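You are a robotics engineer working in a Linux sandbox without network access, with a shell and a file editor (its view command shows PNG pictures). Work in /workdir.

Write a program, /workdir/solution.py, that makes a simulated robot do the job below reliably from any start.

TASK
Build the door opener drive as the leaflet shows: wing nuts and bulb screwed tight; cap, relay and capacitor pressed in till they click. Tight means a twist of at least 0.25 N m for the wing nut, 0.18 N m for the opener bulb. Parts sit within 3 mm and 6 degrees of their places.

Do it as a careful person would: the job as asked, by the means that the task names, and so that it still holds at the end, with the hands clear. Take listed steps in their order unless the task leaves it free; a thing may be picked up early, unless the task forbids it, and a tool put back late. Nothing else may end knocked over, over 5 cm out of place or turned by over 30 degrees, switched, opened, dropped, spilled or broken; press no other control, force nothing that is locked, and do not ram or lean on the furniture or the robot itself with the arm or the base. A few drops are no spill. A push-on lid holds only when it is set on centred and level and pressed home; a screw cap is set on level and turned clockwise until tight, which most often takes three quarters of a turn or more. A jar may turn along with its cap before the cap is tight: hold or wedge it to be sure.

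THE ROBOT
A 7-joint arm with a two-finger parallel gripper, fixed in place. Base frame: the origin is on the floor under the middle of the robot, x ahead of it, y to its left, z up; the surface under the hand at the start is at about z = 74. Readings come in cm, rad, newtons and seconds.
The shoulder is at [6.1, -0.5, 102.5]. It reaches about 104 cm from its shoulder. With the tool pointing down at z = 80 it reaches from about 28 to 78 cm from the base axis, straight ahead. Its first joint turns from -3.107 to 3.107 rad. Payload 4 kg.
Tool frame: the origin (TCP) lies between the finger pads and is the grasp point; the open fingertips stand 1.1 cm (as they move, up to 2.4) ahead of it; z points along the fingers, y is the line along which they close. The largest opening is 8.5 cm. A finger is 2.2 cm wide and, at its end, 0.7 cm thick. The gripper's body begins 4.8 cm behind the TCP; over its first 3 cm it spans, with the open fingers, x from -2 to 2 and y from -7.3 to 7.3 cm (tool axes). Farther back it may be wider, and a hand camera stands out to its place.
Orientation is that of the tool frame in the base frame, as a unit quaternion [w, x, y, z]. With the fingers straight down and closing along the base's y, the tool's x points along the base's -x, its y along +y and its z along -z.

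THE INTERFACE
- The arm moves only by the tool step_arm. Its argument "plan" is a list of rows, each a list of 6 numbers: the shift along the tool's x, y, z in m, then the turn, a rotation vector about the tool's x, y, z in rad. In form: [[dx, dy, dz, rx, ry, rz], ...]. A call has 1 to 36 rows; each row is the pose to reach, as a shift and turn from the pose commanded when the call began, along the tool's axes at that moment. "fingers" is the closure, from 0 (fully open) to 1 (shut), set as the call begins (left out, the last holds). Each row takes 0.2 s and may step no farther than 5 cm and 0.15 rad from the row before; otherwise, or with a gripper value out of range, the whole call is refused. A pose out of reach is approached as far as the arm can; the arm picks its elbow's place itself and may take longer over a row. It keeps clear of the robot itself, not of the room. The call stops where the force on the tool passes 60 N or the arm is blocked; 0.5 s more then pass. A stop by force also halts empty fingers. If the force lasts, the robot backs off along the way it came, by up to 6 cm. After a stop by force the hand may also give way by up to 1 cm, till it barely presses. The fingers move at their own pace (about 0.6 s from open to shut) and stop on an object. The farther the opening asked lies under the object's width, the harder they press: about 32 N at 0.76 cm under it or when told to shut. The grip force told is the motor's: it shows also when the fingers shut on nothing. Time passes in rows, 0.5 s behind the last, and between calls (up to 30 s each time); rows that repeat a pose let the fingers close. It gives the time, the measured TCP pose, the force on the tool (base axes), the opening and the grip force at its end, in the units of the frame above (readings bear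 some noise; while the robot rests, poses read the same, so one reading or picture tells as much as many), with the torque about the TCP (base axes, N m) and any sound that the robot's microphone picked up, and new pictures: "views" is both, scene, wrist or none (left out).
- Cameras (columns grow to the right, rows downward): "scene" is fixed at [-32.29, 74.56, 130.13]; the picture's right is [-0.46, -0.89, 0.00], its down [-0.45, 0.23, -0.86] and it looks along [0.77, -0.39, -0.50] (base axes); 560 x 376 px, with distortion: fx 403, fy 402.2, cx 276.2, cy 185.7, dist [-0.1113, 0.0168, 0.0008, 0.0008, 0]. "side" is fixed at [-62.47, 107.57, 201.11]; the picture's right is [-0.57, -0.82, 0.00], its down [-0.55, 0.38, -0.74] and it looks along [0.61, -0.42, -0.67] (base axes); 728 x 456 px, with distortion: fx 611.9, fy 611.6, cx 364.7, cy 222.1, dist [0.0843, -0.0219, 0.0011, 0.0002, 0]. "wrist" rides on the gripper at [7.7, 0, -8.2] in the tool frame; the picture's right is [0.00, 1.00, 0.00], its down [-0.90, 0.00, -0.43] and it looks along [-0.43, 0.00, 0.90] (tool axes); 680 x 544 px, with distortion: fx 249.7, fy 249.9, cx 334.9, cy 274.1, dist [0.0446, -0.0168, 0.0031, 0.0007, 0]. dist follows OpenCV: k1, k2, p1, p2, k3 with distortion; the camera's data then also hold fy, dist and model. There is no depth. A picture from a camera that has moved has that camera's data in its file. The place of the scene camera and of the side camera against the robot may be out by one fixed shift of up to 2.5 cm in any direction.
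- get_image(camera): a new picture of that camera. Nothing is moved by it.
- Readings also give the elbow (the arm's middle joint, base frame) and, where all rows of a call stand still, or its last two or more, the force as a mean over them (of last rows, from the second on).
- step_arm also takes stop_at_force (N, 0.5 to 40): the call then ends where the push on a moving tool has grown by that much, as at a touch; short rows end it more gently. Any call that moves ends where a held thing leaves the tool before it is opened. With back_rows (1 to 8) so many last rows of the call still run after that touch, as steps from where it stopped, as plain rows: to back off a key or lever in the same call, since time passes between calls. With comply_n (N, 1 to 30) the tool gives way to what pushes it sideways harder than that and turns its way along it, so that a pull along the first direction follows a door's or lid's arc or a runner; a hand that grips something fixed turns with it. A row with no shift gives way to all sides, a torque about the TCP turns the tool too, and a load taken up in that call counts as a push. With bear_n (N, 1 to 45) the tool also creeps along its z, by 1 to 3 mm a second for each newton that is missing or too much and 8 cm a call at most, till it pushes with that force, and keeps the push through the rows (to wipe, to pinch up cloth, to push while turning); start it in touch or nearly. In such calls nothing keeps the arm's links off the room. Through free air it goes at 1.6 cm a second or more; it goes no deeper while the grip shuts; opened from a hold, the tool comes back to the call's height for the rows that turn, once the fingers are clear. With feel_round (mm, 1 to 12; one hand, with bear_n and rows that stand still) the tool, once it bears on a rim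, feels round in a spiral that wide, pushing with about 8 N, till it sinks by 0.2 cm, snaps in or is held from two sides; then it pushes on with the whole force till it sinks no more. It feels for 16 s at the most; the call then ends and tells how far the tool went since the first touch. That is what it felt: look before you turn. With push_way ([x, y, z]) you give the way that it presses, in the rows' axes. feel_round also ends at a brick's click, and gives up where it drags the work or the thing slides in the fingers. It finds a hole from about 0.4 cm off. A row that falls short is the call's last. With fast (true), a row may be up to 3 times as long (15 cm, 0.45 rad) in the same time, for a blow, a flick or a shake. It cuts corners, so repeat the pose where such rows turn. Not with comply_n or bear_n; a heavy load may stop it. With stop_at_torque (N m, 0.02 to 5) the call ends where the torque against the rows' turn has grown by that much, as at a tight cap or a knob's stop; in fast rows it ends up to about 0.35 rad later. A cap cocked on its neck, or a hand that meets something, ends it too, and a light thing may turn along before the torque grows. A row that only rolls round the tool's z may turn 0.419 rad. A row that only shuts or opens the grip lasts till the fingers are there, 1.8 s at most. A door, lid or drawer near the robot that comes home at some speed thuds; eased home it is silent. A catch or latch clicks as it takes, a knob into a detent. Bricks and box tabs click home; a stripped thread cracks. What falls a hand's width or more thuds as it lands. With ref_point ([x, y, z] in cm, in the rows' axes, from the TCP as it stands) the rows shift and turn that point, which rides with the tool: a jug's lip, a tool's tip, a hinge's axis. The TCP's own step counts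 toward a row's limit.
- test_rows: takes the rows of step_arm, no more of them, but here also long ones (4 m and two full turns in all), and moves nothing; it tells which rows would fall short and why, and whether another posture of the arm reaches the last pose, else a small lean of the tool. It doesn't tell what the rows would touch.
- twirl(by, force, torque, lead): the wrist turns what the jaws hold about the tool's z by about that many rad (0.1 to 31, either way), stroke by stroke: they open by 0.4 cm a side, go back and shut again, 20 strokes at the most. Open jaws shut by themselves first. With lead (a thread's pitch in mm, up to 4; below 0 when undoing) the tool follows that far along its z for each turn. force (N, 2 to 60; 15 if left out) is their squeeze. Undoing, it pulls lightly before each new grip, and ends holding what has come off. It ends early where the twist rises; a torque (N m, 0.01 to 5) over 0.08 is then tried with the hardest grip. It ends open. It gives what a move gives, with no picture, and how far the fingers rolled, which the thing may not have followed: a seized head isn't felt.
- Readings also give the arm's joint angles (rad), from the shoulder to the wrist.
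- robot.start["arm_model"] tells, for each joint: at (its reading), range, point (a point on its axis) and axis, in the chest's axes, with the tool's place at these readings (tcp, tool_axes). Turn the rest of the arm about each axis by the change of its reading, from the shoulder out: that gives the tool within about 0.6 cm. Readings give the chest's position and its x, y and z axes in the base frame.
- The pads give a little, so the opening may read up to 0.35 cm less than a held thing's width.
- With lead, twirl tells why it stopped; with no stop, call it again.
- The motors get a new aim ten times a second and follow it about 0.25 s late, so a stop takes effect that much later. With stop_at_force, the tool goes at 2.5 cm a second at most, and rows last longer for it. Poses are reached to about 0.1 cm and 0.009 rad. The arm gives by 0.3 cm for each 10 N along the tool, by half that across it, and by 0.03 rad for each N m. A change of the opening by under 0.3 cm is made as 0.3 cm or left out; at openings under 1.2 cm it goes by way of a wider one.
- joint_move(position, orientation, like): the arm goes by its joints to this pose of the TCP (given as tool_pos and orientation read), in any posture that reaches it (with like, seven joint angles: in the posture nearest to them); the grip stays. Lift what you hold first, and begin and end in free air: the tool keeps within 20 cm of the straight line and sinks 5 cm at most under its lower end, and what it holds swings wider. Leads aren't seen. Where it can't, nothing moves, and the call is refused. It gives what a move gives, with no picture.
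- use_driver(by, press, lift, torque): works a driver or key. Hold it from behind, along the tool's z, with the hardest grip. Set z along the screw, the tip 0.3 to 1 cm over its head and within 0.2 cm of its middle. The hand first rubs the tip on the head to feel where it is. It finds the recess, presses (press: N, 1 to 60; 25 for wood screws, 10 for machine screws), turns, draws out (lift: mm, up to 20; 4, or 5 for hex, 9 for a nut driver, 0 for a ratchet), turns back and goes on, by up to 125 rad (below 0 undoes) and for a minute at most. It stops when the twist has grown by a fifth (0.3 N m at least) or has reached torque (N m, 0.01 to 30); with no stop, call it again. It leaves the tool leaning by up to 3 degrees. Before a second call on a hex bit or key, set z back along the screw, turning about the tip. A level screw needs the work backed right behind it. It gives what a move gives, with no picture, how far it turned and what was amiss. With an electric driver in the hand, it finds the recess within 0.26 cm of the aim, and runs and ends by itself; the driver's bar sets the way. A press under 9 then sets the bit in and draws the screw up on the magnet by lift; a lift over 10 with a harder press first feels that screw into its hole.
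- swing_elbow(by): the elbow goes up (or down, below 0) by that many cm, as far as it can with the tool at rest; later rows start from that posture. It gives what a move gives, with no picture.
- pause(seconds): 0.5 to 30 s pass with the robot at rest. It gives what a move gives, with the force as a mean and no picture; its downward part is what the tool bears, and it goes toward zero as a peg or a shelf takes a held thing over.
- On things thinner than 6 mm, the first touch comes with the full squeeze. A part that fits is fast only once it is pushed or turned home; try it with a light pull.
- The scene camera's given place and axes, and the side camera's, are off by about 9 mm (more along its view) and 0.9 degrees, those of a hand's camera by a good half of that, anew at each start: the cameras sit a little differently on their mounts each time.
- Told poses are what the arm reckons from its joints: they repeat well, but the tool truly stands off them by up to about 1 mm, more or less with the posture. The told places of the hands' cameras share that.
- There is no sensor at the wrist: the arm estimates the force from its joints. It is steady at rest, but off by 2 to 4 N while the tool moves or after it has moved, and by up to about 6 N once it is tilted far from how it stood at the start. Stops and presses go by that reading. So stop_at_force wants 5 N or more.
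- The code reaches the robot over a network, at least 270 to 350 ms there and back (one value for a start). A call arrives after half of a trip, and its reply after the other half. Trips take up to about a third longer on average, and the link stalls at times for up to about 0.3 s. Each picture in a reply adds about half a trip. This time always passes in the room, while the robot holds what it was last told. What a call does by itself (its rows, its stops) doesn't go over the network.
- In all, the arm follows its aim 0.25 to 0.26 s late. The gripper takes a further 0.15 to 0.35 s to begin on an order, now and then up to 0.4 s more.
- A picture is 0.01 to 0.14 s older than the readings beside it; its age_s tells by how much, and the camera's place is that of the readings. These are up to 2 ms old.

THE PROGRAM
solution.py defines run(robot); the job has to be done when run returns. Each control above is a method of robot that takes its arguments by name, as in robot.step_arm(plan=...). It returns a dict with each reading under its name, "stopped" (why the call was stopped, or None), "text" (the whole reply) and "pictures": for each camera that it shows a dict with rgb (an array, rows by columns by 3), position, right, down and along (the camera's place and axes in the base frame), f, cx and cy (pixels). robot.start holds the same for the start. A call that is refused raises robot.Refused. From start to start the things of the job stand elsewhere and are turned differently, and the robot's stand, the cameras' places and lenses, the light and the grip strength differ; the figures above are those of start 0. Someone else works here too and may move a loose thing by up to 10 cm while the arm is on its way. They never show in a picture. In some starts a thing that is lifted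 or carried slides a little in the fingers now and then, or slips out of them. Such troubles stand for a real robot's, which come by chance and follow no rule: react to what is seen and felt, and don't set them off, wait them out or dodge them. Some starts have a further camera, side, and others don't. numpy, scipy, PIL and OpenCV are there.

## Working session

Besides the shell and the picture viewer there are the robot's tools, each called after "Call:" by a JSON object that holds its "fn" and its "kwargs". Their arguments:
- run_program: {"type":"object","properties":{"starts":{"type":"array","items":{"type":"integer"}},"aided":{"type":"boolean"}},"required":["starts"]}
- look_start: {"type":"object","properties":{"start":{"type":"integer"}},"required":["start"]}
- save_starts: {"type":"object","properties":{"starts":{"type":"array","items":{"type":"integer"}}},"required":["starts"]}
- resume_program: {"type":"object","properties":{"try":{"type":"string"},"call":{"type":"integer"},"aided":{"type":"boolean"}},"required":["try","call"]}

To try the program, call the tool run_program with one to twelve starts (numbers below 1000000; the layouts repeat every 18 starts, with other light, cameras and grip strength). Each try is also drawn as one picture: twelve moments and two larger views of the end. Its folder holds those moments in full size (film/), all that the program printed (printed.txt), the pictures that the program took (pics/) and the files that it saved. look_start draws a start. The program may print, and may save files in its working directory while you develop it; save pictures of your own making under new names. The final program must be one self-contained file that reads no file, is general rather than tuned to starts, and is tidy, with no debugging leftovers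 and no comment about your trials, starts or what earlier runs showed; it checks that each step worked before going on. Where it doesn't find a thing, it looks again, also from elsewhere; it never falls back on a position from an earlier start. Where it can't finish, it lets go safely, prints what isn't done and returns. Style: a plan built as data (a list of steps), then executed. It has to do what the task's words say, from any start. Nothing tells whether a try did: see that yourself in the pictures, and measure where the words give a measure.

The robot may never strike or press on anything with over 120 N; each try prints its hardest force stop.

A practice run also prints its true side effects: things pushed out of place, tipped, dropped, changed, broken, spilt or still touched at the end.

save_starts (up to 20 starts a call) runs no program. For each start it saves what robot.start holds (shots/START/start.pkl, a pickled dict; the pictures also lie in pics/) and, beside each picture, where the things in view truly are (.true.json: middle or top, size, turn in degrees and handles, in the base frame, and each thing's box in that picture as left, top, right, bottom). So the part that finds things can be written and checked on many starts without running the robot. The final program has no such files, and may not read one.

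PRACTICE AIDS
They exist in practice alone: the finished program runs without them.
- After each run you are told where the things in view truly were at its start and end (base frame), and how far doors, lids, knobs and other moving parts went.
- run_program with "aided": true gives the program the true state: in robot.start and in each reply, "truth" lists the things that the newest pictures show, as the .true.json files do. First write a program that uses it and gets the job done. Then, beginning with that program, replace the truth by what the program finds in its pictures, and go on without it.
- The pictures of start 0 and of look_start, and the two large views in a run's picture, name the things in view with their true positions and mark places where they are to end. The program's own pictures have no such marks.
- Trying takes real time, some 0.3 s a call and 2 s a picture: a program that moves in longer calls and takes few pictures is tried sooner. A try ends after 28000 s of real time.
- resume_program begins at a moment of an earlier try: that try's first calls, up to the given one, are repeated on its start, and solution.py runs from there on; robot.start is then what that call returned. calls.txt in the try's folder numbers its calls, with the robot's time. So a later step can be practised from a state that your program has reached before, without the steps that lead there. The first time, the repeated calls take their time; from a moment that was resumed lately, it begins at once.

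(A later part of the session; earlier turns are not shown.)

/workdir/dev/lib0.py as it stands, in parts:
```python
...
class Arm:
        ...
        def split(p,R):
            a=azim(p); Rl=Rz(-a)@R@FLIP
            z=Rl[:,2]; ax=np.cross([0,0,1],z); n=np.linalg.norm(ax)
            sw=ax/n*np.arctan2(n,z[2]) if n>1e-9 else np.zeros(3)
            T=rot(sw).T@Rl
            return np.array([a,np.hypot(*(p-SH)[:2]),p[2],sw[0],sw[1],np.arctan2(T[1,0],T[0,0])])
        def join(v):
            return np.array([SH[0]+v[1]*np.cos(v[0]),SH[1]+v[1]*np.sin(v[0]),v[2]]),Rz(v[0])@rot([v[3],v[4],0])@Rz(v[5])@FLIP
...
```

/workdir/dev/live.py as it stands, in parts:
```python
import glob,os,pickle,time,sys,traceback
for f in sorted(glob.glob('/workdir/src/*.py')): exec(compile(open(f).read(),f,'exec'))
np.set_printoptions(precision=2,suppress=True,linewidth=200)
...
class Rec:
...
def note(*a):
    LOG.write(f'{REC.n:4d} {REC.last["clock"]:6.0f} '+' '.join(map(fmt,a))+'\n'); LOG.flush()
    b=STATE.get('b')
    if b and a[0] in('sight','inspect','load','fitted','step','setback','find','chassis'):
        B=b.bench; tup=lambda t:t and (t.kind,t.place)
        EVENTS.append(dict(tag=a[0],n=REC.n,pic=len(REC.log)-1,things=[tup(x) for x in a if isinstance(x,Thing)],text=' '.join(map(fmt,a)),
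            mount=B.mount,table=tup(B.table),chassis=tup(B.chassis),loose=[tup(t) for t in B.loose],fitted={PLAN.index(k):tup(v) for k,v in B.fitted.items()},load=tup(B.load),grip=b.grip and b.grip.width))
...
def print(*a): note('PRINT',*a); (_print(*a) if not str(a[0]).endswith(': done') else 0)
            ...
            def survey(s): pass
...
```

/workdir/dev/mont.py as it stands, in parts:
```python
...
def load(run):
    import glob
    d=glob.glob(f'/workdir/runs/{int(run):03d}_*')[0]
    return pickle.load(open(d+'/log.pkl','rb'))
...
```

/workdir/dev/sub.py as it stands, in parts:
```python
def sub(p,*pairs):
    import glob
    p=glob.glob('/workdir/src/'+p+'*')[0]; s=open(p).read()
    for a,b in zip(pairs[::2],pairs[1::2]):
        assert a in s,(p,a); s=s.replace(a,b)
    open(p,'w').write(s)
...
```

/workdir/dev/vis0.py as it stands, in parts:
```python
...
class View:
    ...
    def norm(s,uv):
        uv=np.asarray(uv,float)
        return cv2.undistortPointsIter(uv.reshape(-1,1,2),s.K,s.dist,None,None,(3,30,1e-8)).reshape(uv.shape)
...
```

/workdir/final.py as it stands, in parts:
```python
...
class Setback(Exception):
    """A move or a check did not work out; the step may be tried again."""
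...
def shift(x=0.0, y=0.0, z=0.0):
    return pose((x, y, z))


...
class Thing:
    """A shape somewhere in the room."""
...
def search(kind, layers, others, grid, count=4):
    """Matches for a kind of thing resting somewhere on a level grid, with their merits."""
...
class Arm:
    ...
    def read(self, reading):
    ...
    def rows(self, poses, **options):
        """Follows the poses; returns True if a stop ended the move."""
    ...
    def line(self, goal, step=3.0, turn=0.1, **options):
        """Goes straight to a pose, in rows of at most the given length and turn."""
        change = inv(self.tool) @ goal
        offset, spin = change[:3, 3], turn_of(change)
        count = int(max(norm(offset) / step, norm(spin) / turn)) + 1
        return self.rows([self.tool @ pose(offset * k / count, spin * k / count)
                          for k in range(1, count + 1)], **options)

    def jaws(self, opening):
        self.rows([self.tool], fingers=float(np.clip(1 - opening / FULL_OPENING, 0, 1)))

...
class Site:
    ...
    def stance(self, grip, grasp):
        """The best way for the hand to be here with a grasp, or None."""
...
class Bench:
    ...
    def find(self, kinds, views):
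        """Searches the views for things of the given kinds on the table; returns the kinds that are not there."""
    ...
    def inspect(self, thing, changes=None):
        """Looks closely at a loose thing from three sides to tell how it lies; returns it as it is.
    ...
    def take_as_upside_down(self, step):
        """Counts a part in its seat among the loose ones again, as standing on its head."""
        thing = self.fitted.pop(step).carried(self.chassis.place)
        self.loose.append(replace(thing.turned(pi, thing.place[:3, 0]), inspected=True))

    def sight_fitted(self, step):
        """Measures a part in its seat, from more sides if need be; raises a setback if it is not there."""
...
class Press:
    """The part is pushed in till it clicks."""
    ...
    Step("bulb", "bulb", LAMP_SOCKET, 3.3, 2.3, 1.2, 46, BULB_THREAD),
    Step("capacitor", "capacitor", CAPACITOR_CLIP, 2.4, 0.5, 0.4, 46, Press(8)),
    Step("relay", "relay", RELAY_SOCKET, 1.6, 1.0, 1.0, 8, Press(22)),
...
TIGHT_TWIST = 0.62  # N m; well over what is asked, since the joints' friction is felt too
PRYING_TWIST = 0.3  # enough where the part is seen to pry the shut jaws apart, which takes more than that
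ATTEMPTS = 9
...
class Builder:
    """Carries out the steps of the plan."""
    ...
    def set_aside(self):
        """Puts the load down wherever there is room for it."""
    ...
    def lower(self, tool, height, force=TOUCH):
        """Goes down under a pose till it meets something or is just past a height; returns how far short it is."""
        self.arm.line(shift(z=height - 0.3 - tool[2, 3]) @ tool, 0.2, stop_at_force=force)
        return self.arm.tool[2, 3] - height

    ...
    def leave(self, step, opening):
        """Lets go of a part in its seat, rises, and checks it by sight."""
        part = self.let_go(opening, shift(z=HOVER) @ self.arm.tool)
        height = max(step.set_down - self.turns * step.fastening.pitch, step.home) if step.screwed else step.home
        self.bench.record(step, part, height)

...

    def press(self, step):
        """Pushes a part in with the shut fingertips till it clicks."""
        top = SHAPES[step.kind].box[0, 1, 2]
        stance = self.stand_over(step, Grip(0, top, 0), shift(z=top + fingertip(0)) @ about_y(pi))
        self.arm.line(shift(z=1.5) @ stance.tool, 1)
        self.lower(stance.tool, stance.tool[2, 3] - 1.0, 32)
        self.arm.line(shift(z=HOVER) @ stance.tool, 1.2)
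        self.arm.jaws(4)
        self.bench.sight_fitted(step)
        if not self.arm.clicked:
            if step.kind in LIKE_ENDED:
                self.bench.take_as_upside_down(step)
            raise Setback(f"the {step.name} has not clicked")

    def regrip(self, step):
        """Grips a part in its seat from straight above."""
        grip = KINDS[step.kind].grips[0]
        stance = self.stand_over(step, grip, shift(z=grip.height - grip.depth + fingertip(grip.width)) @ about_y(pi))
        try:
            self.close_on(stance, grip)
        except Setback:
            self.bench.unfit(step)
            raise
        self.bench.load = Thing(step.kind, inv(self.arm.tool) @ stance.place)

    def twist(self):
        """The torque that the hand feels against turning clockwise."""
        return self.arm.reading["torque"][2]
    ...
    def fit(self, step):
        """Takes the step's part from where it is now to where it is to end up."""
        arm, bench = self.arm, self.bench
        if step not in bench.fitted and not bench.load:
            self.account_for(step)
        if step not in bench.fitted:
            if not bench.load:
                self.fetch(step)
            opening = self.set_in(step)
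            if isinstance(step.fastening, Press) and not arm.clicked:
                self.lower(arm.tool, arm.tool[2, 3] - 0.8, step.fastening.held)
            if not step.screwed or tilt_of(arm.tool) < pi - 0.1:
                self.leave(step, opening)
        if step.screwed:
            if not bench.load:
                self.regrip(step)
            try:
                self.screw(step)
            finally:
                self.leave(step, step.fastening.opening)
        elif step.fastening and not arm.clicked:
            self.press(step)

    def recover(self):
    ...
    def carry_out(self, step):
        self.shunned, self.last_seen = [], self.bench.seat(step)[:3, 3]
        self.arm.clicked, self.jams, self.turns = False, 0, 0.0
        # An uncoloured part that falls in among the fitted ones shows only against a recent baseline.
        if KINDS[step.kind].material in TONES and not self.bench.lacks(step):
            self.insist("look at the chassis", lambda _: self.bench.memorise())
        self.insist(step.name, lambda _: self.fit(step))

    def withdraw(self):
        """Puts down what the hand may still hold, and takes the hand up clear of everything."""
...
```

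Call:
{"fn": "resume_program", "kwargs": {"try": "055_start86", "call": 570, "aided": true}}

```text
start 86: the program ran to its end; ended at 1498 s after 13 calls; force stops 0; side effects: do capacitor is still touched; picture: runs/060_start86/film.png
truly, at the start (base frame, cm): flanged bearing middle [35.4, 20.4, 75.0], turned -66.0 degrees; flanged bearing middle [24.7, 44.4, 75.0], turned -108.0 degrees; drive shaft middle [37.8, 59.1, 80.4], turned -45.0 degrees; nylon gear middle [33.1, 51.6, 75.6], turned 125.0 degrees; shaft spacer middle [37.9, 66.5, 74.6], turned 121.0 degrees; bearing bridge middle [24.4, 63.3, 75.3], turned 45.0 degrees; chain sprocket middle [38.3, 14.5, 74.8], turned 159.0 degrees; control board middle [80.9, 19.0, 74.9], turned -62.0 degrees; wing nut middle [72.0, -5.4, 75.0], turned 31.0 degrees; wing nut middle [64.1, 16.0, 75.0], turned -46.0 degrees; shaft cap middle [47.4, 13.3, 74.8], turned 149.0 degrees; motor capacitor middle [65.2, 9.1, 75.7], turned -124.0 degrees; motor relay middle [73.3, 11.1, 75.5], turned 170.0 degrees; opener bulb middle [87.2, 0.9, 75.9], turned 104.0 degrees; opener chassis middle [48.1, 34.0, 78.6], turned -45.0 degrees
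truly, at the end (base frame, cm): flanged bearing middle [45.8, 33.7, 82.4], turned 93.0 degrees; nylon gear middle [45.7, 33.7, 78.5], turned -164.0 degrees; shaft spacer middle [45.7, 33.7, 80.7], turned 106.0 degrees; bearing bridge middle [45.7, 33.7, 82.2], turned -45.0 degrees; chain sprocket middle [45.9, 33.8, 84.3], turned 18.0 degrees; control board middle [52.7, 38.6, 77.9], turned -45.0 degrees; wing nut middle [49.8, 29.6, 83.6], turned -31.0 degrees; wing nut middle [41.6, 37.8, 83.6], turned 90.0 degrees; shaft cap middle [45.8, 33.8, 86.0], turned 20.0 degrees; motor capacitor middle [52.5, 22.2, 78.7], turned 0.0 degrees; motor relay middle [73.3, 11.1, 75.5], turned 170.0 degrees; opener bulb middle [59.6, 28.8, 79.4], turned 108.0 degrees; opener chassis middle [48.1, 34.0, 78.6], turned -45.0 degrees; leaflet middle [65.9, 57.5, 87.3], turned -63.0 degrees
start [52.41, 22.25, 82.95] [-4.8, -2.0, 20.6] 0.0 [] [([52.5, 22.2, 77.5], 0, 0.0)]
rise [52.34, 22.21, 88.38] [-0.2, 0.5, -0.2] 0.0 [] [([52.5, 22.3, 77.5], 0, 0.0)]
open [52.35, 22.2, 88.33] [-0.2, 0.6, -0.2] 4.84 [] [([52.5, 22.3, 77.5], 0, 0.0)]
look [52.35, 22.2, 88.34] [-0.2, 0.6, -0.2] 4.84 [] [([52.5, 22.3, 77.5], 0, 0.0)]
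[{'name': 'motor capacitor', 'centre': [52.5, 22.3, 77.5], 'size': [3.4, 3.4, 6.2], 'yaw': 0.0, 'tilt': 0, 'foot_top_z': [74.4, 80.6]}]
down [52.48, 22.25, 80.64] [-1.5, -0.1, -0.7] 4.89 [] [([52.5, 22.3, 77.5], 0, 0.0)]
grip [52.4, 22.23, 80.67] [-3.2, -0.6, 1.6] 3.36 ['heard: snap'] [([52.5, 22.2, 77.5], 0, 0.0)]
pull [52.4, 22.22, 80.67] [-2.3, 1.0, -5.2] 3.36 [] [([52.5, 22.2, 77.5], 0, 0.0)]
look [52.4, 22.22, 80.67] [-2.4, 1.1, -5.1] 3.36 [] [([52.5, 22.2, 77.5], 0, 0.0)]
pull [52.4, 22.22, 80.68] [-1.2, 2.1, -11.8] 3.36 [] [([52.5, 22.2, 77.5], 0, 0.0)]
look [52.4, 22.22, 80.68] [-1.2, 2.1, -11.7] 3.36 [] [([52.5, 22.2, 77.5], 0, 0.0)]
pull [52.41, 22.22, 80.68] [0.3, 2.9, -17.0] 3.36 [] [([52.5, 22.2, 77.5], 0, 0.0)]
look [52.41, 22.22, 80.68] [0.4, 2.9, -17.1] 3.36 [] [([52.5, 22.2, 77.5], 0, 0.0)]
pull [52.45, 22.18, 81.93] [-2.9, 1.3, 1.0] 3.36 ['heard: pop'] [([52.5, 22.2, 78.8], 0, 0.0)]
look [52.45, 22.18, 81.93] [-2.8, 1.4, 0.6] 3.36 [] [([52.5, 22.2, 78.8], 0, 0.0)]
```

```bash
cd /workdir && awk '{d=$2-p; p=$2; if(NR>=559) printf "%s:%.1f ", $1,d} END{print ""}' runs/055_start86/calls.txt; grep -n "force stop\|60 N" -r runs/055_start86/printed.txt; ls runs/055_start86/film; python - <<'EOF'
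import json,glob
for f in sorted(glob.glob('/workdir/runs/055_start86/pics/*_wrist.json'))[-13:]:
    j=json.load(open(f)); print(f[-14:], j.get('position'))
EOF
```

```text
559:1.0 560:1.7 561:3.9 562:1.5 563:1.4 564:2.0 565:1.0 566:2.0 567:3.7 568:0.9 569:1.5 570:3.5 571:2.0 572:1.3 573:1.0 574:1.7 575:1.0 576:1.6 577:1.0 578:1.4 579:3.6 580:2.0 581:1.4 582:1.0 583:1.6 584:1.0 585:2.0 586:1.0 587:1.4 588:3.6 589:2.0 590:1.6 591:1.0 592:1.7 593:1.0 594:1.8 595:1.0 596:1.4 597:3.8 598:2.0 599:1.6 600:1.0 601:1.6 602:1.0 603:1.9 604:1.0 605:1.4 606:3.6 607:2.0 608:1.4 609:1.0 610:1.6 611:1.0 612:2.3 613:1.1 614:1.4 615:3.7 616:2.1 617:1.6 618:1.0 619:1.6 620:1.0 621:1.7 622:1.0 623:1.4 624:3.6 625:2.2 626:1.6 627:1.0 628:1.6 629:1.0 630:1.7 631:1.0 632:1.4 633:3.6 634:2.1 635:1.5 636:1.0 637:1.6 638:1.1 639:1.6 640:1.1 641:1.4 642:3.7 643:2.0 644:1.5 645:1.1 646:1.5 647:1.0 648:2.4 
00_0s.png
01_35s.png
02_85s.png
03_162s.png
04_242s.png
05_345s.png
06_562s.png
07_782s.png
08_1022s.png
09_1197s.png
10_1399s.png
11_1604s.png
595_wrist.json [68.54, 0.53, 94.15]
602_wrist.json [60.07, 1.52, 92.62]
615_wrist.json [63.74, 22.14, 86.86]
621_wrist.json [63.8, 22.26, 89.96]
630_wrist.json [56.03, 28.77, 97.85]
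639_wrist.json [56.17, 28.44, 96.44]
648_wrist.json [56.19, 28.36, 96.43]
657_wrist.json [56.31, 28.34, 96.4]
666_wrist.json [56.24, 28.13, 96.49]
676_wrist.json [56.44, 28.14, 96.39]
685_wrist.json [56.33, 28.15, 96.5]
694_wrist.json [56.39, 28.14, 96.47]
703_wrist.json [56.39, 28.19, 96.45]
```

```bash
cd /workdir && cat > solution.py <<'EOF'
def run(robot):
    r=robot.start
    print(r['tool_pos'], r['contact_force'], r['width'], [l[:170] for l in r['text'].split('\n') if l.startswith(('heard','stopped'))])
EOF
```

```text
(no output)
```

Call:
{"fn": "resume_program", "kwargs": {"try": "055_start86", "call": 597}}

```text
start 86: the program ran to its end; ended at 1520 s after 0 calls; force stops 0; side effects: do capacitor is still touched; picture: runs/061_start86/film.png
truly, at the start (base frame, cm): flanged bearing middle [35.4, 20.4, 75.0], turned -66.0 degrees; flanged bearing middle [24.7, 44.4, 75.0], turned -108.0 degrees; drive shaft middle [37.8, 59.1, 80.4], turned -45.0 degrees; nylon gear middle [33.1, 51.6, 75.6], turned 125.0 degrees; shaft spacer middle [37.9, 66.5, 74.6], turned 121.0 degrees; bearing bridge middle [24.4, 63.3, 75.3], turned 45.0 degrees; chain sprocket middle [38.3, 14.5, 74.8], turned 159.0 degrees; control board middle [80.9, 19.0, 74.9], turned -62.0 degrees; wing nut middle [72.0, -5.4, 75.0], turned 31.0 degrees; wing nut middle [64.1, 16.0, 75.0], turned -46.0 degrees; shaft cap middle [47.4, 13.3, 74.8], turned 149.0 degrees; motor capacitor middle [65.2, 9.1, 75.7], turned -124.0 degrees; motor relay middle [73.3, 11.1, 75.5], turned 170.0 degrees; opener bulb middle [87.2, 0.9, 75.9], turned 104.0 degrees; opener chassis middle [48.1, 34.0, 78.6], turned -45.0 degrees
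truly, at the end (base frame, cm): flanged bearing middle [45.8, 33.7, 82.4], turned 93.0 degrees; nylon gear middle [45.7, 33.7, 78.5], turned -164.0 degrees; shaft spacer middle [45.7, 33.7, 80.7], turned 106.0 degrees; bearing bridge middle [45.7, 33.7, 82.2], turned -45.0 degrees; chain sprocket middle [45.9, 33.8, 84.3], turned 18.0 degrees; control board middle [52.7, 38.6, 77.9], turned -45.0 degrees; wing nut middle [49.8, 29.7, 83.6], turned -31.0 degrees; wing nut middle [41.6, 37.9, 83.6], turned 90.0 degrees; shaft cap middle [45.8, 33.8, 86.0], turned 20.0 degrees; motor capacitor middle [52.5, 22.3, 77.5], turned 0.0 degrees; motor relay middle [73.3, 11.1, 75.5], turned 170.0 degrees; opener bulb middle [59.6, 28.8, 79.4], turned 108.0 degrees; opener chassis middle [48.1, 34.0, 78.6], turned -45.0 degrees; leaflet middle [65.9, 57.5, 87.3], turned -63.0 degrees
[52.31, 22.07, 82.99] [-1.1, -0.4, 3.3] 0.0 []
```

Call:
{"fn": "resume_program", "kwargs": {"try": "055_start86", "call": 648}}

```text
start 86: the program ran to its end; ended at 1606 s after 0 calls; force stops 0; side effects: none; picture: runs/062_start86/film.png
truly, at the start (base frame, cm): flanged bearing middle [35.4, 20.4, 75.0], turned -66.0 degrees; flanged bearing middle [24.7, 44.4, 75.0], turned -108.0 degrees; drive shaft middle [37.8, 59.1, 80.4], turned -45.0 degrees; nylon gear middle [33.1, 51.6, 75.6], turned 125.0 degrees; shaft spacer middle [37.9, 66.5, 74.6], turned 121.0 degrees; bearing bridge middle [24.4, 63.3, 75.3], turned 45.0 degrees; chain sprocket middle [38.3, 14.5, 74.8], turned 159.0 degrees; control board middle [80.9, 19.0, 74.9], turned -62.0 degrees; wing nut middle [72.0, -5.4, 75.0], turned 31.0 degrees; wing nut middle [64.1, 16.0, 75.0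], turned -46.0 degrees; shaft cap middle [47.4, 13.3, 74.8], turned 149.0 degrees; motor capacitor middle [65.2, 9.1, 75.7], turned -124.0 degrees; motor relay middle [73.3, 11.1, 75.5], turned 170.0 degrees; opener bulb middle [87.2, 0.9, 75.9], turned 104.0 degrees; opener chassis middle [48.1, 34.0, 78.6], turned -45.0 degrees
truly, at the end (base frame, cm): flanged bearing middle [45.8, 33.7, 82.4], turned 93.0 degrees; nylon gear middle [45.7, 33.7, 78.5], turned -164.0 degrees; shaft spacer middle [45.7, 33.7, 80.7], turned 106.0 degrees; bearing bridge middle [45.7, 33.7, 82.2], turned -45.0 degrees; chain sprocket middle [45.9, 33.8, 84.3], turned 18.0 degrees; control board middle [52.7, 38.6, 77.9], turned -45.0 degrees; wing nut middle [49.8, 29.7, 83.6], turned -31.0 degrees; wing nut middle [41.6, 37.9, 83.6], turned 90.0 degrees; shaft cap middle [45.8, 33.8, 86.0], turned 20.0 degrees; motor capacitor middle [52.5, 22.3, 77.5], turned 0.0 degrees; motor relay middle [73.3, 11.1, 75.5], turned 170.0 degrees; opener bulb middle [59.6, 28.8, 79.4], turned 108.0 degrees; opener chassis middle [48.1, 34.0, 78.6], turned -45.0 degrees; leaflet middle [65.9, 57.5, 87.3], turned -63.0 degrees
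[52.23, 21.94, 103.29] [-1.3, 0.4, -0.1] 5.19 []
```

```bash
cd /workdir && cat > solution.py <<'EOF'
def run(robot):
    print(robot.start['text'], robot.start.get('stopped'))
EOF
```

```text
(no output)
```

Call:
{"fn": "resume_program", "kwargs": {"try": "055_start86", "call": 597}}

```text
start 86: the program ran to its end; ended at 1520 s after 0 calls; force stops 0; side effects: do capacitor is still touched; picture: runs/063_start86/film.png
truly, at the start (base frame, cm): flanged bearing middle [35.4, 20.4, 75.0], turned -66.0 degrees; flanged bearing middle [24.7, 44.4, 75.0], turned -108.0 degrees; drive shaft middle [37.8, 59.1, 80.4], turned -45.0 degrees; nylon gear middle [33.1, 51.6, 75.6], turned 125.0 degrees; shaft spacer middle [37.9, 66.5, 74.6], turned 121.0 degrees; bearing bridge middle [24.4, 63.3, 75.3], turned 45.0 degrees; chain sprocket middle [38.3, 14.5, 74.8], turned 159.0 degrees; control board middle [80.9, 19.0, 74.9], turned -62.0 degrees; wing nut middle [72.0, -5.4, 75.0], turned 31.0 degrees; wing nut middle [64.1, 16.0, 75.0], turned -46.0 degrees; shaft cap middle [47.4, 13.3, 74.8], turned 149.0 degrees; motor capacitor middle [65.2, 9.1, 75.7], turned -124.0 degrees; motor relay middle [73.3, 11.1, 75.5], turned 170.0 degrees; opener bulb middle [87.2, 0.9, 75.9], turned 104.0 degrees; opener chassis middle [48.1, 34.0, 78.6], turned -45.0 degrees
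truly, at the end (base frame, cm): flanged bearing middle [45.8, 33.7, 82.4], turned 93.0 degrees; nylon gear middle [45.7, 33.7, 78.5], turned -164.0 degrees; shaft spacer middle [45.7, 33.7, 80.7], turned 106.0 degrees; bearing bridge middle [45.7, 33.7, 82.2], turned -45.0 degrees; chain sprocket middle [45.9, 33.8, 84.3], turned 18.0 degrees; control board middle [52.7, 38.6, 77.9], turned -45.0 degrees; wing nut middle [49.8, 29.7, 83.6], turned -31.0 degrees; wing nut middle [41.6, 37.9, 83.6], turned 90.0 degrees; shaft cap middle [45.8, 33.8, 86.0], turned 20.0 degrees; motor capacitor middle [52.5, 22.3, 77.5], turned 0.0 degrees; motor relay middle [73.3, 11.1, 75.5], turned 170.0 degrees; opener bulb middle [59.6, 28.8, 79.4], turned 108.0 degrees; opener chassis middle [48.1, 34.0, 78.6], turned -45.0 degrees; leaflet middle [65.9, 57.5, 87.3], turned -63.0 degrees
clock: 1519.9
tool_pos: [52.31, 22.07, 82.99]
orientation: [-0.008, 0.876, 0.482, 0.015]
contact_force: [-1.1, -0.4, 3.3]
torque: [-0.1, -0.04, 0.06]
width: 0.0
finger_force: 20.9
joint angles: [0.391, 0.696, -0.065, 1.602, 0.033, 0.815, 0.545]
elbow: [31.09, 9.79, 134.81]
joints allow a turn about the tool's z of: [4.538, -3.316]
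chest position: [-0.01, 0.02, 102.46]
chest axes: [[1.0, 0.0, 0.0001], [0.0, 1.0, 0.0], [-0.0001, 0.0, 1.0]] None
```

```bash
cd /workdir && python - <<'EOF'
import glob,re,numpy as np,bisect
for d in sorted(glob.glob('runs/0[34]*')+glob.glob('runs/050*')):
    try: tr=open(d+'/trace.txt').read().split('\n'); lg=open(d+'/log.txt').read().split('\n')
    except: continue
    steps=[(int(l.split()[0]),' '.join(l.split()[3:])) for l in lg if len(l.split())>3 and l.split()[2]=='step']
    for l in tr:
        m=re.search(r'F\[([^\]]*)\]',l)
        if not m: continue
        F=np.array(eval(m.group(1))); n=int(l.split()[0])
        if np.linalg.norm(F)>30 or '60 N' in l:
            i=bisect.bisect([s[0] for s in steps],n)-1
            print(d[5:],steps[i][1] if i>=0 else '',l[:l.find(' q[')][:150], l[l.find(']',l.find(' q['))+1:][:80])
EOF
```

```text
034_start11 relay 1369 step_arm 14 {'stop_at_force': 32} [-0.0, -0.0, 2.7, -0.2, -0.1, -0.2] -> [31.83, 42.21, 80.85] F[-4.7, -5.7, 30.8] w0.0  
037_start0 relay 941 step_arm 6 {'stop_at_force': 22} [0.0, 0.0, 1.1, -0.0, 0.0, 0.0] -> [31.87, 41.96, 78.74] F[-6.7, -0.8, 32.8] w2.81  
```

```bash
cd /workdir && awk '{d=$2-p; p=$2; printf "%s%s:%.1f ", $1,($4=="joint_move"?"J":""),d} END{print ""}' runs/055_start86/calls.txt | fold -w 220 | tail -22 | head -16
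```

```text
62:1.0 63:1.0 64J:4.9 65:1.0 66:1.0 67:2.9 68J:4.6 69:1.0 70:1.0 71:1.4 72:1.0 73:3.5 74:1.3 75:1.8 76:1.2 77J:8.1 78:0.9 79:1.1 80:1.6 81:4.3 82:1.8 83:2.0 84:1.0 85J:9.1 86:1.0 87:0.9 88J:12.7 89:1.0 90:1.0 91J:4.8 92:
1.1 93:1.0 94J:4.8 95:1.1 96:1.0 97:3.0 98J:3.7 99:1.1 100:1.0 101:1.6 102:1.0 103:3.6 104:1.9 105:2.0 106J:5.6 107:1.2 108:1.0 109:1.5 110:8.0 111:3.2 112:1.4 113:2.0 114:1.0 115J:7.5 116:1.2 117:1.0 118J:12.6 119:1.0 1
20:1.0 121J:4.8 122:1.0 123:1.0 124J:4.8 125:1.1 126:1.0 127:2.1 128J:4.3 129:1.0 130:1.0 131:1.6 132:1.2 133:3.6 134:1.9 135:1.9 136J:3.8 137:1.0 138:0.9 139:1.5 140:8.0 141:1.8 142:2.0 143:1.0 144J:9.0 145:1.0 146:1.0 
147J:12.7 148:1.0 149:1.0 150J:4.8 151:1.0 152:1.0 153J:4.9 154:1.0 155:1.0 156:1.8 157J:11.9 158:1.0 159:1.0 160:1.3 161:1.1 162:3.4 163:1.8 164:2.0 165:1.3 166J:3.8 167:1.0 168:1.0 169:1.4 170:6.2 171:1.8 172:2.0 173:1
.0 174J:13.6 175:1.0 176:1.0 177J:12.7 178:1.0 179:1.0 180J:4.8 181:1.0 182:1.0 183J:4.9 184:1.0 185:1.0 186:2.0 187:2.6 188:1.0 189:1.3 190:1.1 191:3.6 192:1.3 193:1.8 194J:7.7 195:1.2 196:1.0 197:1.4 198:2.0 199:3.5 20
0:2.3 201:2.0 202:3.3 203:1.6 204:2.5 205:1.4 206:3.3 207:1.6 208:3.3 209:1.9 210:3.3 211:1.6 212:3.3 213:1.6 214:3.4 215:2.0 216:3.9 217:1.4 218:3.4 219:1.7 220:3.3 221:1.4 222:3.3 223:1.6 224:3.3 225:1.4 226:3.3 227:1.
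6 228:4.3 229:1.0 230:1.0 231:1.0 232:1.0 233:1.0 234:1.0 235:1.9 236:2.0 237:1.0 238J:3.3 239:1.0 240:0.9 241J:12.8 242:0.9 243:1.0 244J:4.9 245:1.0 246:1.0 247J:4.8 248:1.0 249:1.0 250:1.7 251J:4.9 252:1.0 253:1.0 254:
1.3 255:1.0 256:3.6 257:1.4 258:2.0 259J:15.6 260:1.0 261:1.0 262:1.4 263:2.0 264:3.6 265:3.5 266:1.8 267:3.3 268:1.4 269:2.8 270:1.6 271:3.3 272:1.6 273:3.3 274:1.4 275:3.3 276:1.6 277:3.0 278:2.0 279:3.2 280:1.7 281:3.
3 282:2.3 283:3.3 284:1.6 285:3.3 286:2.4 287:3.3 288:1.6 289:4.7 290:2.0 291:3.4 292:1.5 293:3.5 294:1.0 295:1.0 296:1.0 297:1.0 298:1.0 299:1.0 300:1.0 301:1.0 302:1.0 303:1.3 304:2.0 305:1.0 306:1.5 307:1.2 308J:10.0 
309:1.0 310:1.0 311:1.3 312:1.1 313:3.6 314:1.9 315:2.0 316:1.3 317J:7.5 318:1.0 319:1.0 320:1.5 321:6.9 322:1.4 323:2.0 324:1.0 325J:8.3 326:1.0 327:1.0 328J:12.7 329:1.0 330:1.0 331J:4.9 332:1.0 333:1.0 334J:4.8 335:1.
0 336:1.0 337:3.4 338J:5.0 339:1.0 340:1.0 341:1.6 342:1.0 343:3.6 344:2.1 345:2.0 346J:11.2 347:1.0 348:1.0 349:1.5 350:4.6 351:1.6 352:2.0 353:1.0 354:1.7 355J:6.0 356:1.0 357:1.0 358:1.4 359:1.2 360:3.4 361:1.4 362:1.
7 363:1.5 364J:8.6 365:1.0 366:1.0 367:1.5 368:3.0 369:1.9 370:1.9 371:2.0 372:1.0 373J:4.1 374:1.0 375:1.0 376J:3.4 377:1.1 378:0.9 379J:3.5 380:1.1 381:1.0 382:14.8 383J:3.5 384:1.0 385:1.0 386:2.1 387:1.1 388:3.4 389:
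2.1 390:2.0 391:1.2 392J:4.0 393:1.0 394:4.2 395:1.4 396:2.0 397J:4.3 398:1.1 399:1.0 400J:6.9 401:1.0 402:1.0 403J:3.2 404:1.0 405:1.0 406:13.6 407J:6.2 408:1.0 409:1.0 410:1.3 411:1.0 412:3.4 413:2.1 414:2.0 415J:4.5 4
16J:4.6 417:2.2 418:1.0 419:1.6 420:5.6 421:1.4 422:2.0 423:1.0 424J:9.0 425:1.0 426:1.0 427J:12.6 428:1.0 429:1.0 430J:4.8 431:1.0 432:1.1 433J:4.8 434:1.0 435:1.0 436J:3.5 437:1.0 438:1.0 439J:3.9 440:1.1 441:1.0 442:1
.6 443J:3.6 444:1.0 445:1.0 446:10.1 447:1.2 448J:4.4 449:1.1 450:1.0 451:4.7 452:1.0 453:3.5 454:2.1 455:2.0 456:1.2 457J:5.1 458J:5.3 459:1.2 460:4.2 461:1.3 462:2.0 463J:3.6 464:0.9 465:1.0 466J:5.9 467:1.0 468:1.0 46
9J:3.4 470:1.0 471:1.0 472:7.0 473:1.0 474J:5.6 475J:5.5 476:1.0 477:1.0 478:1.9 479:1.0 480:3.4 481:2.1 482:2.0 483:1.4 484J:10.8 485:1.0 486:1.0 487:1.6 488:2.8 489:2.0 490:2.0 491:1.0 492:1.4 493:1.1 494J:2.9 495:1.0 
```

```bash
cd /workdir && cat > solution.py <<'EOF'
import glob
for f in sorted(glob.glob('/workdir/src/*.py')): exec(compile(open(f).read().replace('note(','print('),f,'exec'))
def run(robot):
    arm=Arm(robot)
    def show(tag):
        r=arm.reading
        print(tag, r['tool_pos'], r['contact_force'], r['width'], [l[:40] for l in r['text'].split('\n') if l.startswith(('heard','stopped'))], [(k['centre'],k['tilt'],k['yaw']) for k in r.get('truth',[]) if 'capac' in k['name']])
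    show('start')
    for k in range(7):
        arm.line(shift(z=-0.2)@arm.tool,0.3); show('held press')
        arm.rows([arm.tool],views='wrist'); show('look')
        if arm.clicked: break
EOF
```

```text
(no output)
```

Call:
{"fn": "resume_program", "kwargs": {"try": "055_start86", "call": 561, "aided": true}}

```text
start 86: the program ran to its end; ended at 1463 s after 6 calls; force stops 0; side effects: do capacitor is still touched; picture: runs/064_start86/film.png
truly, at the start (base frame, cm): flanged bearing middle [35.4, 20.4, 75.0], turned -66.0 degrees; flanged bearing middle [24.7, 44.4, 75.0], turned -108.0 degrees; drive shaft middle [37.8, 59.1, 80.4], turned -45.0 degrees; nylon gear middle [33.1, 51.6, 75.6], turned 125.0 degrees; shaft spacer middle [37.9, 66.5, 74.6], turned 121.0 degrees; bearing bridge middle [24.4, 63.3, 75.3], turned 45.0 degrees; chain sprocket middle [38.3, 14.5, 74.8], turned 159.0 degrees; control board middle [80.9, 19.0, 74.9], turned -62.0 degrees; wing nut middle [72.0, -5.4, 75.0], turned 31.0 degrees; wing nut middle [64.1, 16.0, 75.0], turned -46.0 degrees; shaft cap middle [47.4, 13.3, 74.8], turned 149.0 degrees; motor capacitor middle [65.2, 9.1, 75.7], turned -124.0 degrees; motor relay middle [73.3, 11.1, 75.5], turned 170.0 degrees; opener bulb middle [87.2, 0.9, 75.9], turned 104.0 degrees; opener chassis middle [48.1, 34.0, 78.6], turned -45.0 degrees
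truly, at the end (base frame, cm): flanged bearing middle [45.7, 33.7, 75.8], turned 109.0 degrees; flanged bearing middle [45.8, 33.7, 82.4], turned 93.0 degrees; drive shaft middle [45.7, 33.7, 80.4], turned 77.0 degrees; nylon gear middle [45.7, 33.7, 78.5], turned -164.0 degrees; shaft spacer middle [45.7, 33.7, 80.7], turned 106.0 degrees; bearing bridge middle [45.7, 33.7, 82.2], turned -45.0 degrees; chain sprocket middle [45.9, 33.8, 84.3], turned 18.0 degrees; control board middle [52.7, 38.6, 77.9], turned -45.0 degrees; wing nut middle [49.8, 29.7, 83.6], turned -31.0 degrees; wing nut middle [41.6, 37.9, 83.6], turned 90.0 degrees; shaft cap middle [45.8, 33.8, 86.0], turned 20.0 degrees; motor capacitor middle [52.5, 22.2, 77.5], turned 0.0 degrees; motor relay middle [73.3, 11.1, 75.5], turned 170.0 degrees; opener bulb middle [59.6, 28.8, 79.4], turned 108.0 degrees; opener chassis middle [48.1, 34.0, 78.6], turned -45.0 degrees; leaflet middle [65.9, 57.5, 87.3], turned -63.0 degrees
start [53.07, 22.22, 80.19] [-0.7, 0.1, 2.7] 3.4 ['stopped in row 14: the force on the tool'] [([52.5, 22.2, 77.6], 0, 0.0)]
held press [53.07, 22.22, 80.17] [-0.9, -0.1, 5.9] 3.4 [] [([52.5, 22.2, 77.6], 0, 0.0)]
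look [53.07, 22.23, 80.17] [-0.9, -0.1, 6.0] 3.4 [] [([52.5, 22.2, 77.6], 0, 0.0)]
held press [53.08, 22.23, 80.16] [-1.7, -0.4, 9.6] 3.4 [] [([52.5, 22.2, 77.6], 0, 0.0)]
look [53.09, 22.23, 80.16] [-1.7, -0.4, 9.7] 3.4 [] [([52.5, 22.2, 77.6], 0, 0.0)]
held press [53.1, 22.24, 80.15] [-2.7, -0.9, 12.9] 3.4 [] [([52.5, 22.2, 77.6], 0, 0.0)]
look [53.05, 22.24, 80.08] [-3.5, -1.3, 12.0] 3.4 ['heard: snap'] [([52.5, 22.2, 77.5], 0, 0.0)]
```

```bash
cd /workdir && cat dev/sub.py && diff -rq src dev/src_050; python - <<'EOF'
exec(open('/workdir/dev/sub.py').read())
sub('k_plan','46, Press(8))','46, Press(18))')
sub('l_builder',
'''PRYING_TWIST = 0.3''','''GIVE = 0.03  # cm that the arm gives for each N, at least
PRYING_TWIST = 0.3''',
'''    def press(self, step):
        """Pushes a part in with the shut fingertips till it clicks."""
''','''    def push(self, step):
        """Pushes the part in the fingers on into its seat, unless it has clicked already, and eases off."""
        arm = self.arm
        if not arm.clicked:
            self.lower(arm.tool, arm.tool[2, 3] - 0.8, step.fastening.held)
        arm.line(shift(z=GIVE * max(arm.reading["contact_force"][2] - 4, 0)) @ arm.tool)

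    def press(self, step):
        """Presses a part that has not clicked with the shut fingertips."""
''',
'''        self.lower(stance.tool, stance.tool[2, 3] - 1.0, 32)
        self.arm.line(shift(z=HOVER) @ stance.tool, 1.2)
        self.arm.jaws(4)
        self.bench.sight_fitted(step)
        if not self.arm.clicked:
            if step.kind in LIKE_ENDED:
                self.bench.take_as_upside_down(step)
            raise Setback(f"the {step.name} has not clicked")

    def regrip(self, step):
        """Grips a part in its seat from straight above."""
''','''        self.lower(stance.tool, stance.tool[2, 3] - 1.2, 28)
        self.arm.line(shift(z=HOVER) @ stance.tool, 1.2)
        self.arm.jaws(4)
        self.bench.sight_fitted(step)
        if step.kind in LIKE_ENDED and not self.arm.clicked:
            self.bench.take_as_upside_down(step)
            raise Setback(f"the {step.name} has not clicked, and may be upside down")

    def reseat(self, step):
        """Grips a part that has not clicked anew, which centres it, and pushes; if that fails, it is taken out."""
        opening = self.regrip(step)
        self.push(step)
        if not self.arm.clicked:
            del self.bench.fitted[step]
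            self.arm.line(shift(z=step.entry - step.home + 2.5) @ self.arm.tool, 0.5)
            self.bench.inspect(self.set_aside())
            raise Setback(f"the {step.name} has not clicked")
        self.leave(step, opening)

    def regrip(self, step):
        """Grips a part in its seat from straight above; returns the opening to let go with."""
''',
'''        self.bench.load = Thing(step.kind, inv(self.arm.tool) @ stance.place)

    def twist''','''        self.bench.load = Thing(step.kind, inv(self.arm.tool) @ stance.place)
        return stance.opening

    def twist''',
'''            if isinstance(step.fastening, Press) and not arm.clicked:
                self.lower(arm.tool, arm.tool[2, 3] - 0.8, step.fastening.held)
''','''            if isinstance(step.fastening, Press):
                self.push(step)
''',
'''        elif step.fastening and not arm.clicked:
            self.press(step)
''','''        elif step.fastening:
            for remedy in (self.press, self.reseat):
                if not arm.clicked:
                    remedy(step)
''')
EOF
diff -r src dev/src_050
```

```text
def sub(p,*pairs):
    import glob
    p=glob.glob('/workdir/src/'+p+'*')[0]; s=open(p).read()
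    for a,b in zip(pairs[::2],pairs[1::2]):
        assert a in s,(p,a); s=s.replace(a,b)
    open(p,'w').write(s)
def between_(p,a,b,new):
    import glob
    p=glob.glob('/workdir/src/'+p+'*')[0]; s=open(p).read(); i=s.index(a); j=s.index(b,i) if b else len(s)
    open(p,'w').write(s[:i]+new+s[j:])
diff -r src/k_plan.py dev/src_050/k_plan.py
57c57
<     Step("capacitor", "capacitor", CAPACITOR_CLIP, 2.4, 0.5, 0.4, 46, Press(18)),
---
>     Step("capacitor", "capacitor", CAPACITOR_CLIP, 2.4, 0.5, 0.4, 46, Press(8)),
diff -r src/l_builder.py dev/src_050/l_builder.py
8d7
< GIVE = 0.03  # cm that the arm gives for each N, at least
256,262d254
<     def push(self, step):
<         """Pushes the part in the fingers on into its seat, unless it has clicked already, and eases off."""
<         arm = self.arm
<         if not arm.clicked:
<             self.lower(arm.tool, arm.tool[2, 3] - 0.8, step.fastening.held)
<         arm.line(shift(z=GIVE * max(arm.reading["contact_force"][2] - 4, 0)) @ arm.tool)
< 
264c256
<         """Presses a part that has not clicked with the shut fingertips."""
---
>         """Pushes a part in with the shut fingertips till it clicks."""
268c260
<         self.lower(stance.tool, stance.tool[2, 3] - 1.2, 28)
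---
>         self.lower(stance.tool, stance.tool[2, 3] - 1.0, 32)
272,279d263
<         if step.kind in LIKE_ENDED and not self.arm.clicked:
<             self.bench.take_as_upside_down(step)
<             raise Setback(f"the {step.name} has not clicked, and may be upside down")
< 
<     def reseat(self, step):
<         """Grips a part that has not clicked anew, which centres it, and pushes; if that fails, it is taken out."""
<         opening = self.regrip(step)
<         self.push(step)
281,283c265,266
<             del self.bench.fitted[step]
<             self.arm.line(shift(z=step.entry - step.home + 2.5) @ self.arm.tool, 0.5)
<             self.bench.inspect(self.set_aside())
---
>             if step.kind in LIKE_ENDED:
>                 self.bench.take_as_upside_down(step)
285d267
<         self.leave(step, opening)
288c270
<         """Grips a part in its seat from straight above; returns the opening to let go with."""
---
>         """Grips a part in its seat from straight above."""
297d278
<         return stance.opening
336,337c317,318
<             if isinstance(step.fastening, Press):
<                 self.push(step)
---
>             if isinstance(step.fastening, Press) and not arm.clicked:
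>                 self.lower(arm.tool, arm.tool[2, 3] - 0.8, step.fastening.held)
347,350c328,329
<         elif step.fastening:
<             for remedy in (self.press, self.reseat):
<                 if not arm.clicked:
<                     remedy(step)
---
>         elif step.fastening and not arm.clicked:
>             self.press(step)
```

```bash
cd /workdir && cat > dev/t_click.py <<'EOF'
def _run(robot):
    b=Builder(robot); arm,B=b.arm,b.bench
    if PRE:
        arm.line(shift(z=12)@arm.tool,1.2); arm.jaws(5); arm.rows([arm.tool],views='both'); b=Builder(type('R',(),dict(start=arm.reading,__getattr__=lambda s,n:getattr(robot,n)))()); arm,B=b.arm,b.bench
    b.survey()
    for st in PLAN[:PRE]:
        B.fitted[st]=Thing(st.kind,shift(*st.spot,st.home))
    kinds={s.kind for s in PLAN[:PRE]}
    B.loose=[t for t in B.loose if t.kind not in kinds]
    for name,mode in CASES:
        step=next(s for s in PLAN if s.name==name); left=dict(push=int(mode in('weak','nopress')),press=int(mode=='nopress'),deaf=int(mode=='deaf'))
        def push(step):
            if left['push']: left['push']-=1; return
            Builder.push(b,step)
        def press(step):
            if left['press']: left['press']-=1; return
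            Builder.press(b,step)
        def read(r):
            if left['deaf'] and 'snap' in r['text']: left['deaf']-=1; r=dict(r,text='')
            Arm.read(arm,r)
        b.push,b.press,arm.read=push,press,read
        note('step',name,mode)
        try: b.carry_out(step); note('OK',name)
        except Setback as e: note('FAILED',str(e))
    b.withdraw()
EOF
cat > solution.py <<'EOF'
RESUME=None; STOP=None; TEST='t_click.py'; PRE=9
CASES=[('cap','deaf'),('capacitor','deaf'),('relay','weak')]
exec(open('/workdir/dev/live.py').read())
EOF
cat dev/log.sh
```

```text
#!/bin/bash
# log.sh RUN FROM TO [width]
sed -n "/step $2/,/step $3/p" /workdir/runs/$1/log.txt | grep -v -e " snug" -e " stroke" -e ": done" -e " setback" -e " chassis 0" -e " width " | sed 's/\[ */[/g; s/  */ /g; s/^ //; s/^\([0-9]*\) [0-9]* /\1 /; s/ y-\?[0-9]*\.0>/>/' | cut -c1-${4:-150}
```

Call:
{"fn": "resume_program", "kwargs": {"try": "055_start86", "call": 353, "aided": true}}

```text
start 86: the program ran to its end; ended at 1499 s after 239 calls; force stops 0; side effects: none; picture: runs/065_start86/film.png
truly, at the start (base frame, cm): flanged bearing middle [35.4, 20.4, 75.0], turned -66.0 degrees; flanged bearing middle [24.7, 44.4, 75.0], turned -108.0 degrees; drive shaft middle [37.8, 59.1, 80.4], turned -45.0 degrees; nylon gear middle [33.1, 51.6, 75.6], turned 125.0 degrees; shaft spacer middle [37.9, 66.5, 74.6], turned 121.0 degrees; bearing bridge middle [24.4, 63.3, 75.3], turned 45.0 degrees; chain sprocket middle [38.3, 14.5, 74.8], turned 159.0 degrees; control board middle [80.9, 19.0, 74.9], turned -62.0 degrees; wing nut middle [72.0, -5.4, 75.0], turned 31.0 degrees; wing nut middle [64.1, 16.0, 75.0], turned -46.0 degrees; shaft cap middle [47.4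, 13.3, 74.8], turned 149.0 degrees; motor capacitor middle [65.2, 9.1, 75.7], turned -124.0 degrees; motor relay middle [73.3, 11.1, 75.5], turned 170.0 degrees; opener bulb middle [87.2, 0.9, 75.9], turned 104.0 degrees; opener chassis middle [48.1, 34.0, 78.6], turned -45.0 degrees
truly, at the end (base frame, cm): flanged bearing middle [45.7, 33.7, 75.8], turned 106.0 degrees; flanged bearing middle [45.7, 33.7, 82.4], turned 94.0 degrees; drive shaft middle [45.7, 33.7, 80.3], turned 77.0 degrees; nylon gear middle [45.7, 33.7, 78.5], turned -164.0 degrees; shaft spacer middle [45.7, 33.7, 80.7], turned 106.0 degrees; bearing bridge middle [45.6, 33.7, 82.2], turned -45.0 degrees; chain sprocket middle [45.7, 33.8, 84.3], turned 18.0 degrees; control board middle [80.9, 19.0, 74.9], turned -62.0 degrees; wing nut middle [49.7, 29.6, 83.6], turned -32.0 degrees; wing nut middle [41.5, 37.9, 83.6], turned 90.0 degrees; shaft cap middle [45.7, 33.7, 86.0], turned 38.0 degrees; motor capacitor middle [52.3, 22.2, 77.5], turned 171.0 degrees; motor relay middle [35.2, 38.5, 76.5], turned -136.0 degrees; opener bulb middle [87.2, 0.9, 75.9], turned 104.0 degrees; opener chassis middle [48.0, 33.9, 78.6], turned -45.0 degrees; leaflet middle [65.9, 57.5, 87.3], turned -63.0 degrees
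cap: the cap has not clicked
capacitor: the capacitor has not clicked
calls 238 pics 47 clock 1498.8 real 275 MB 370
```

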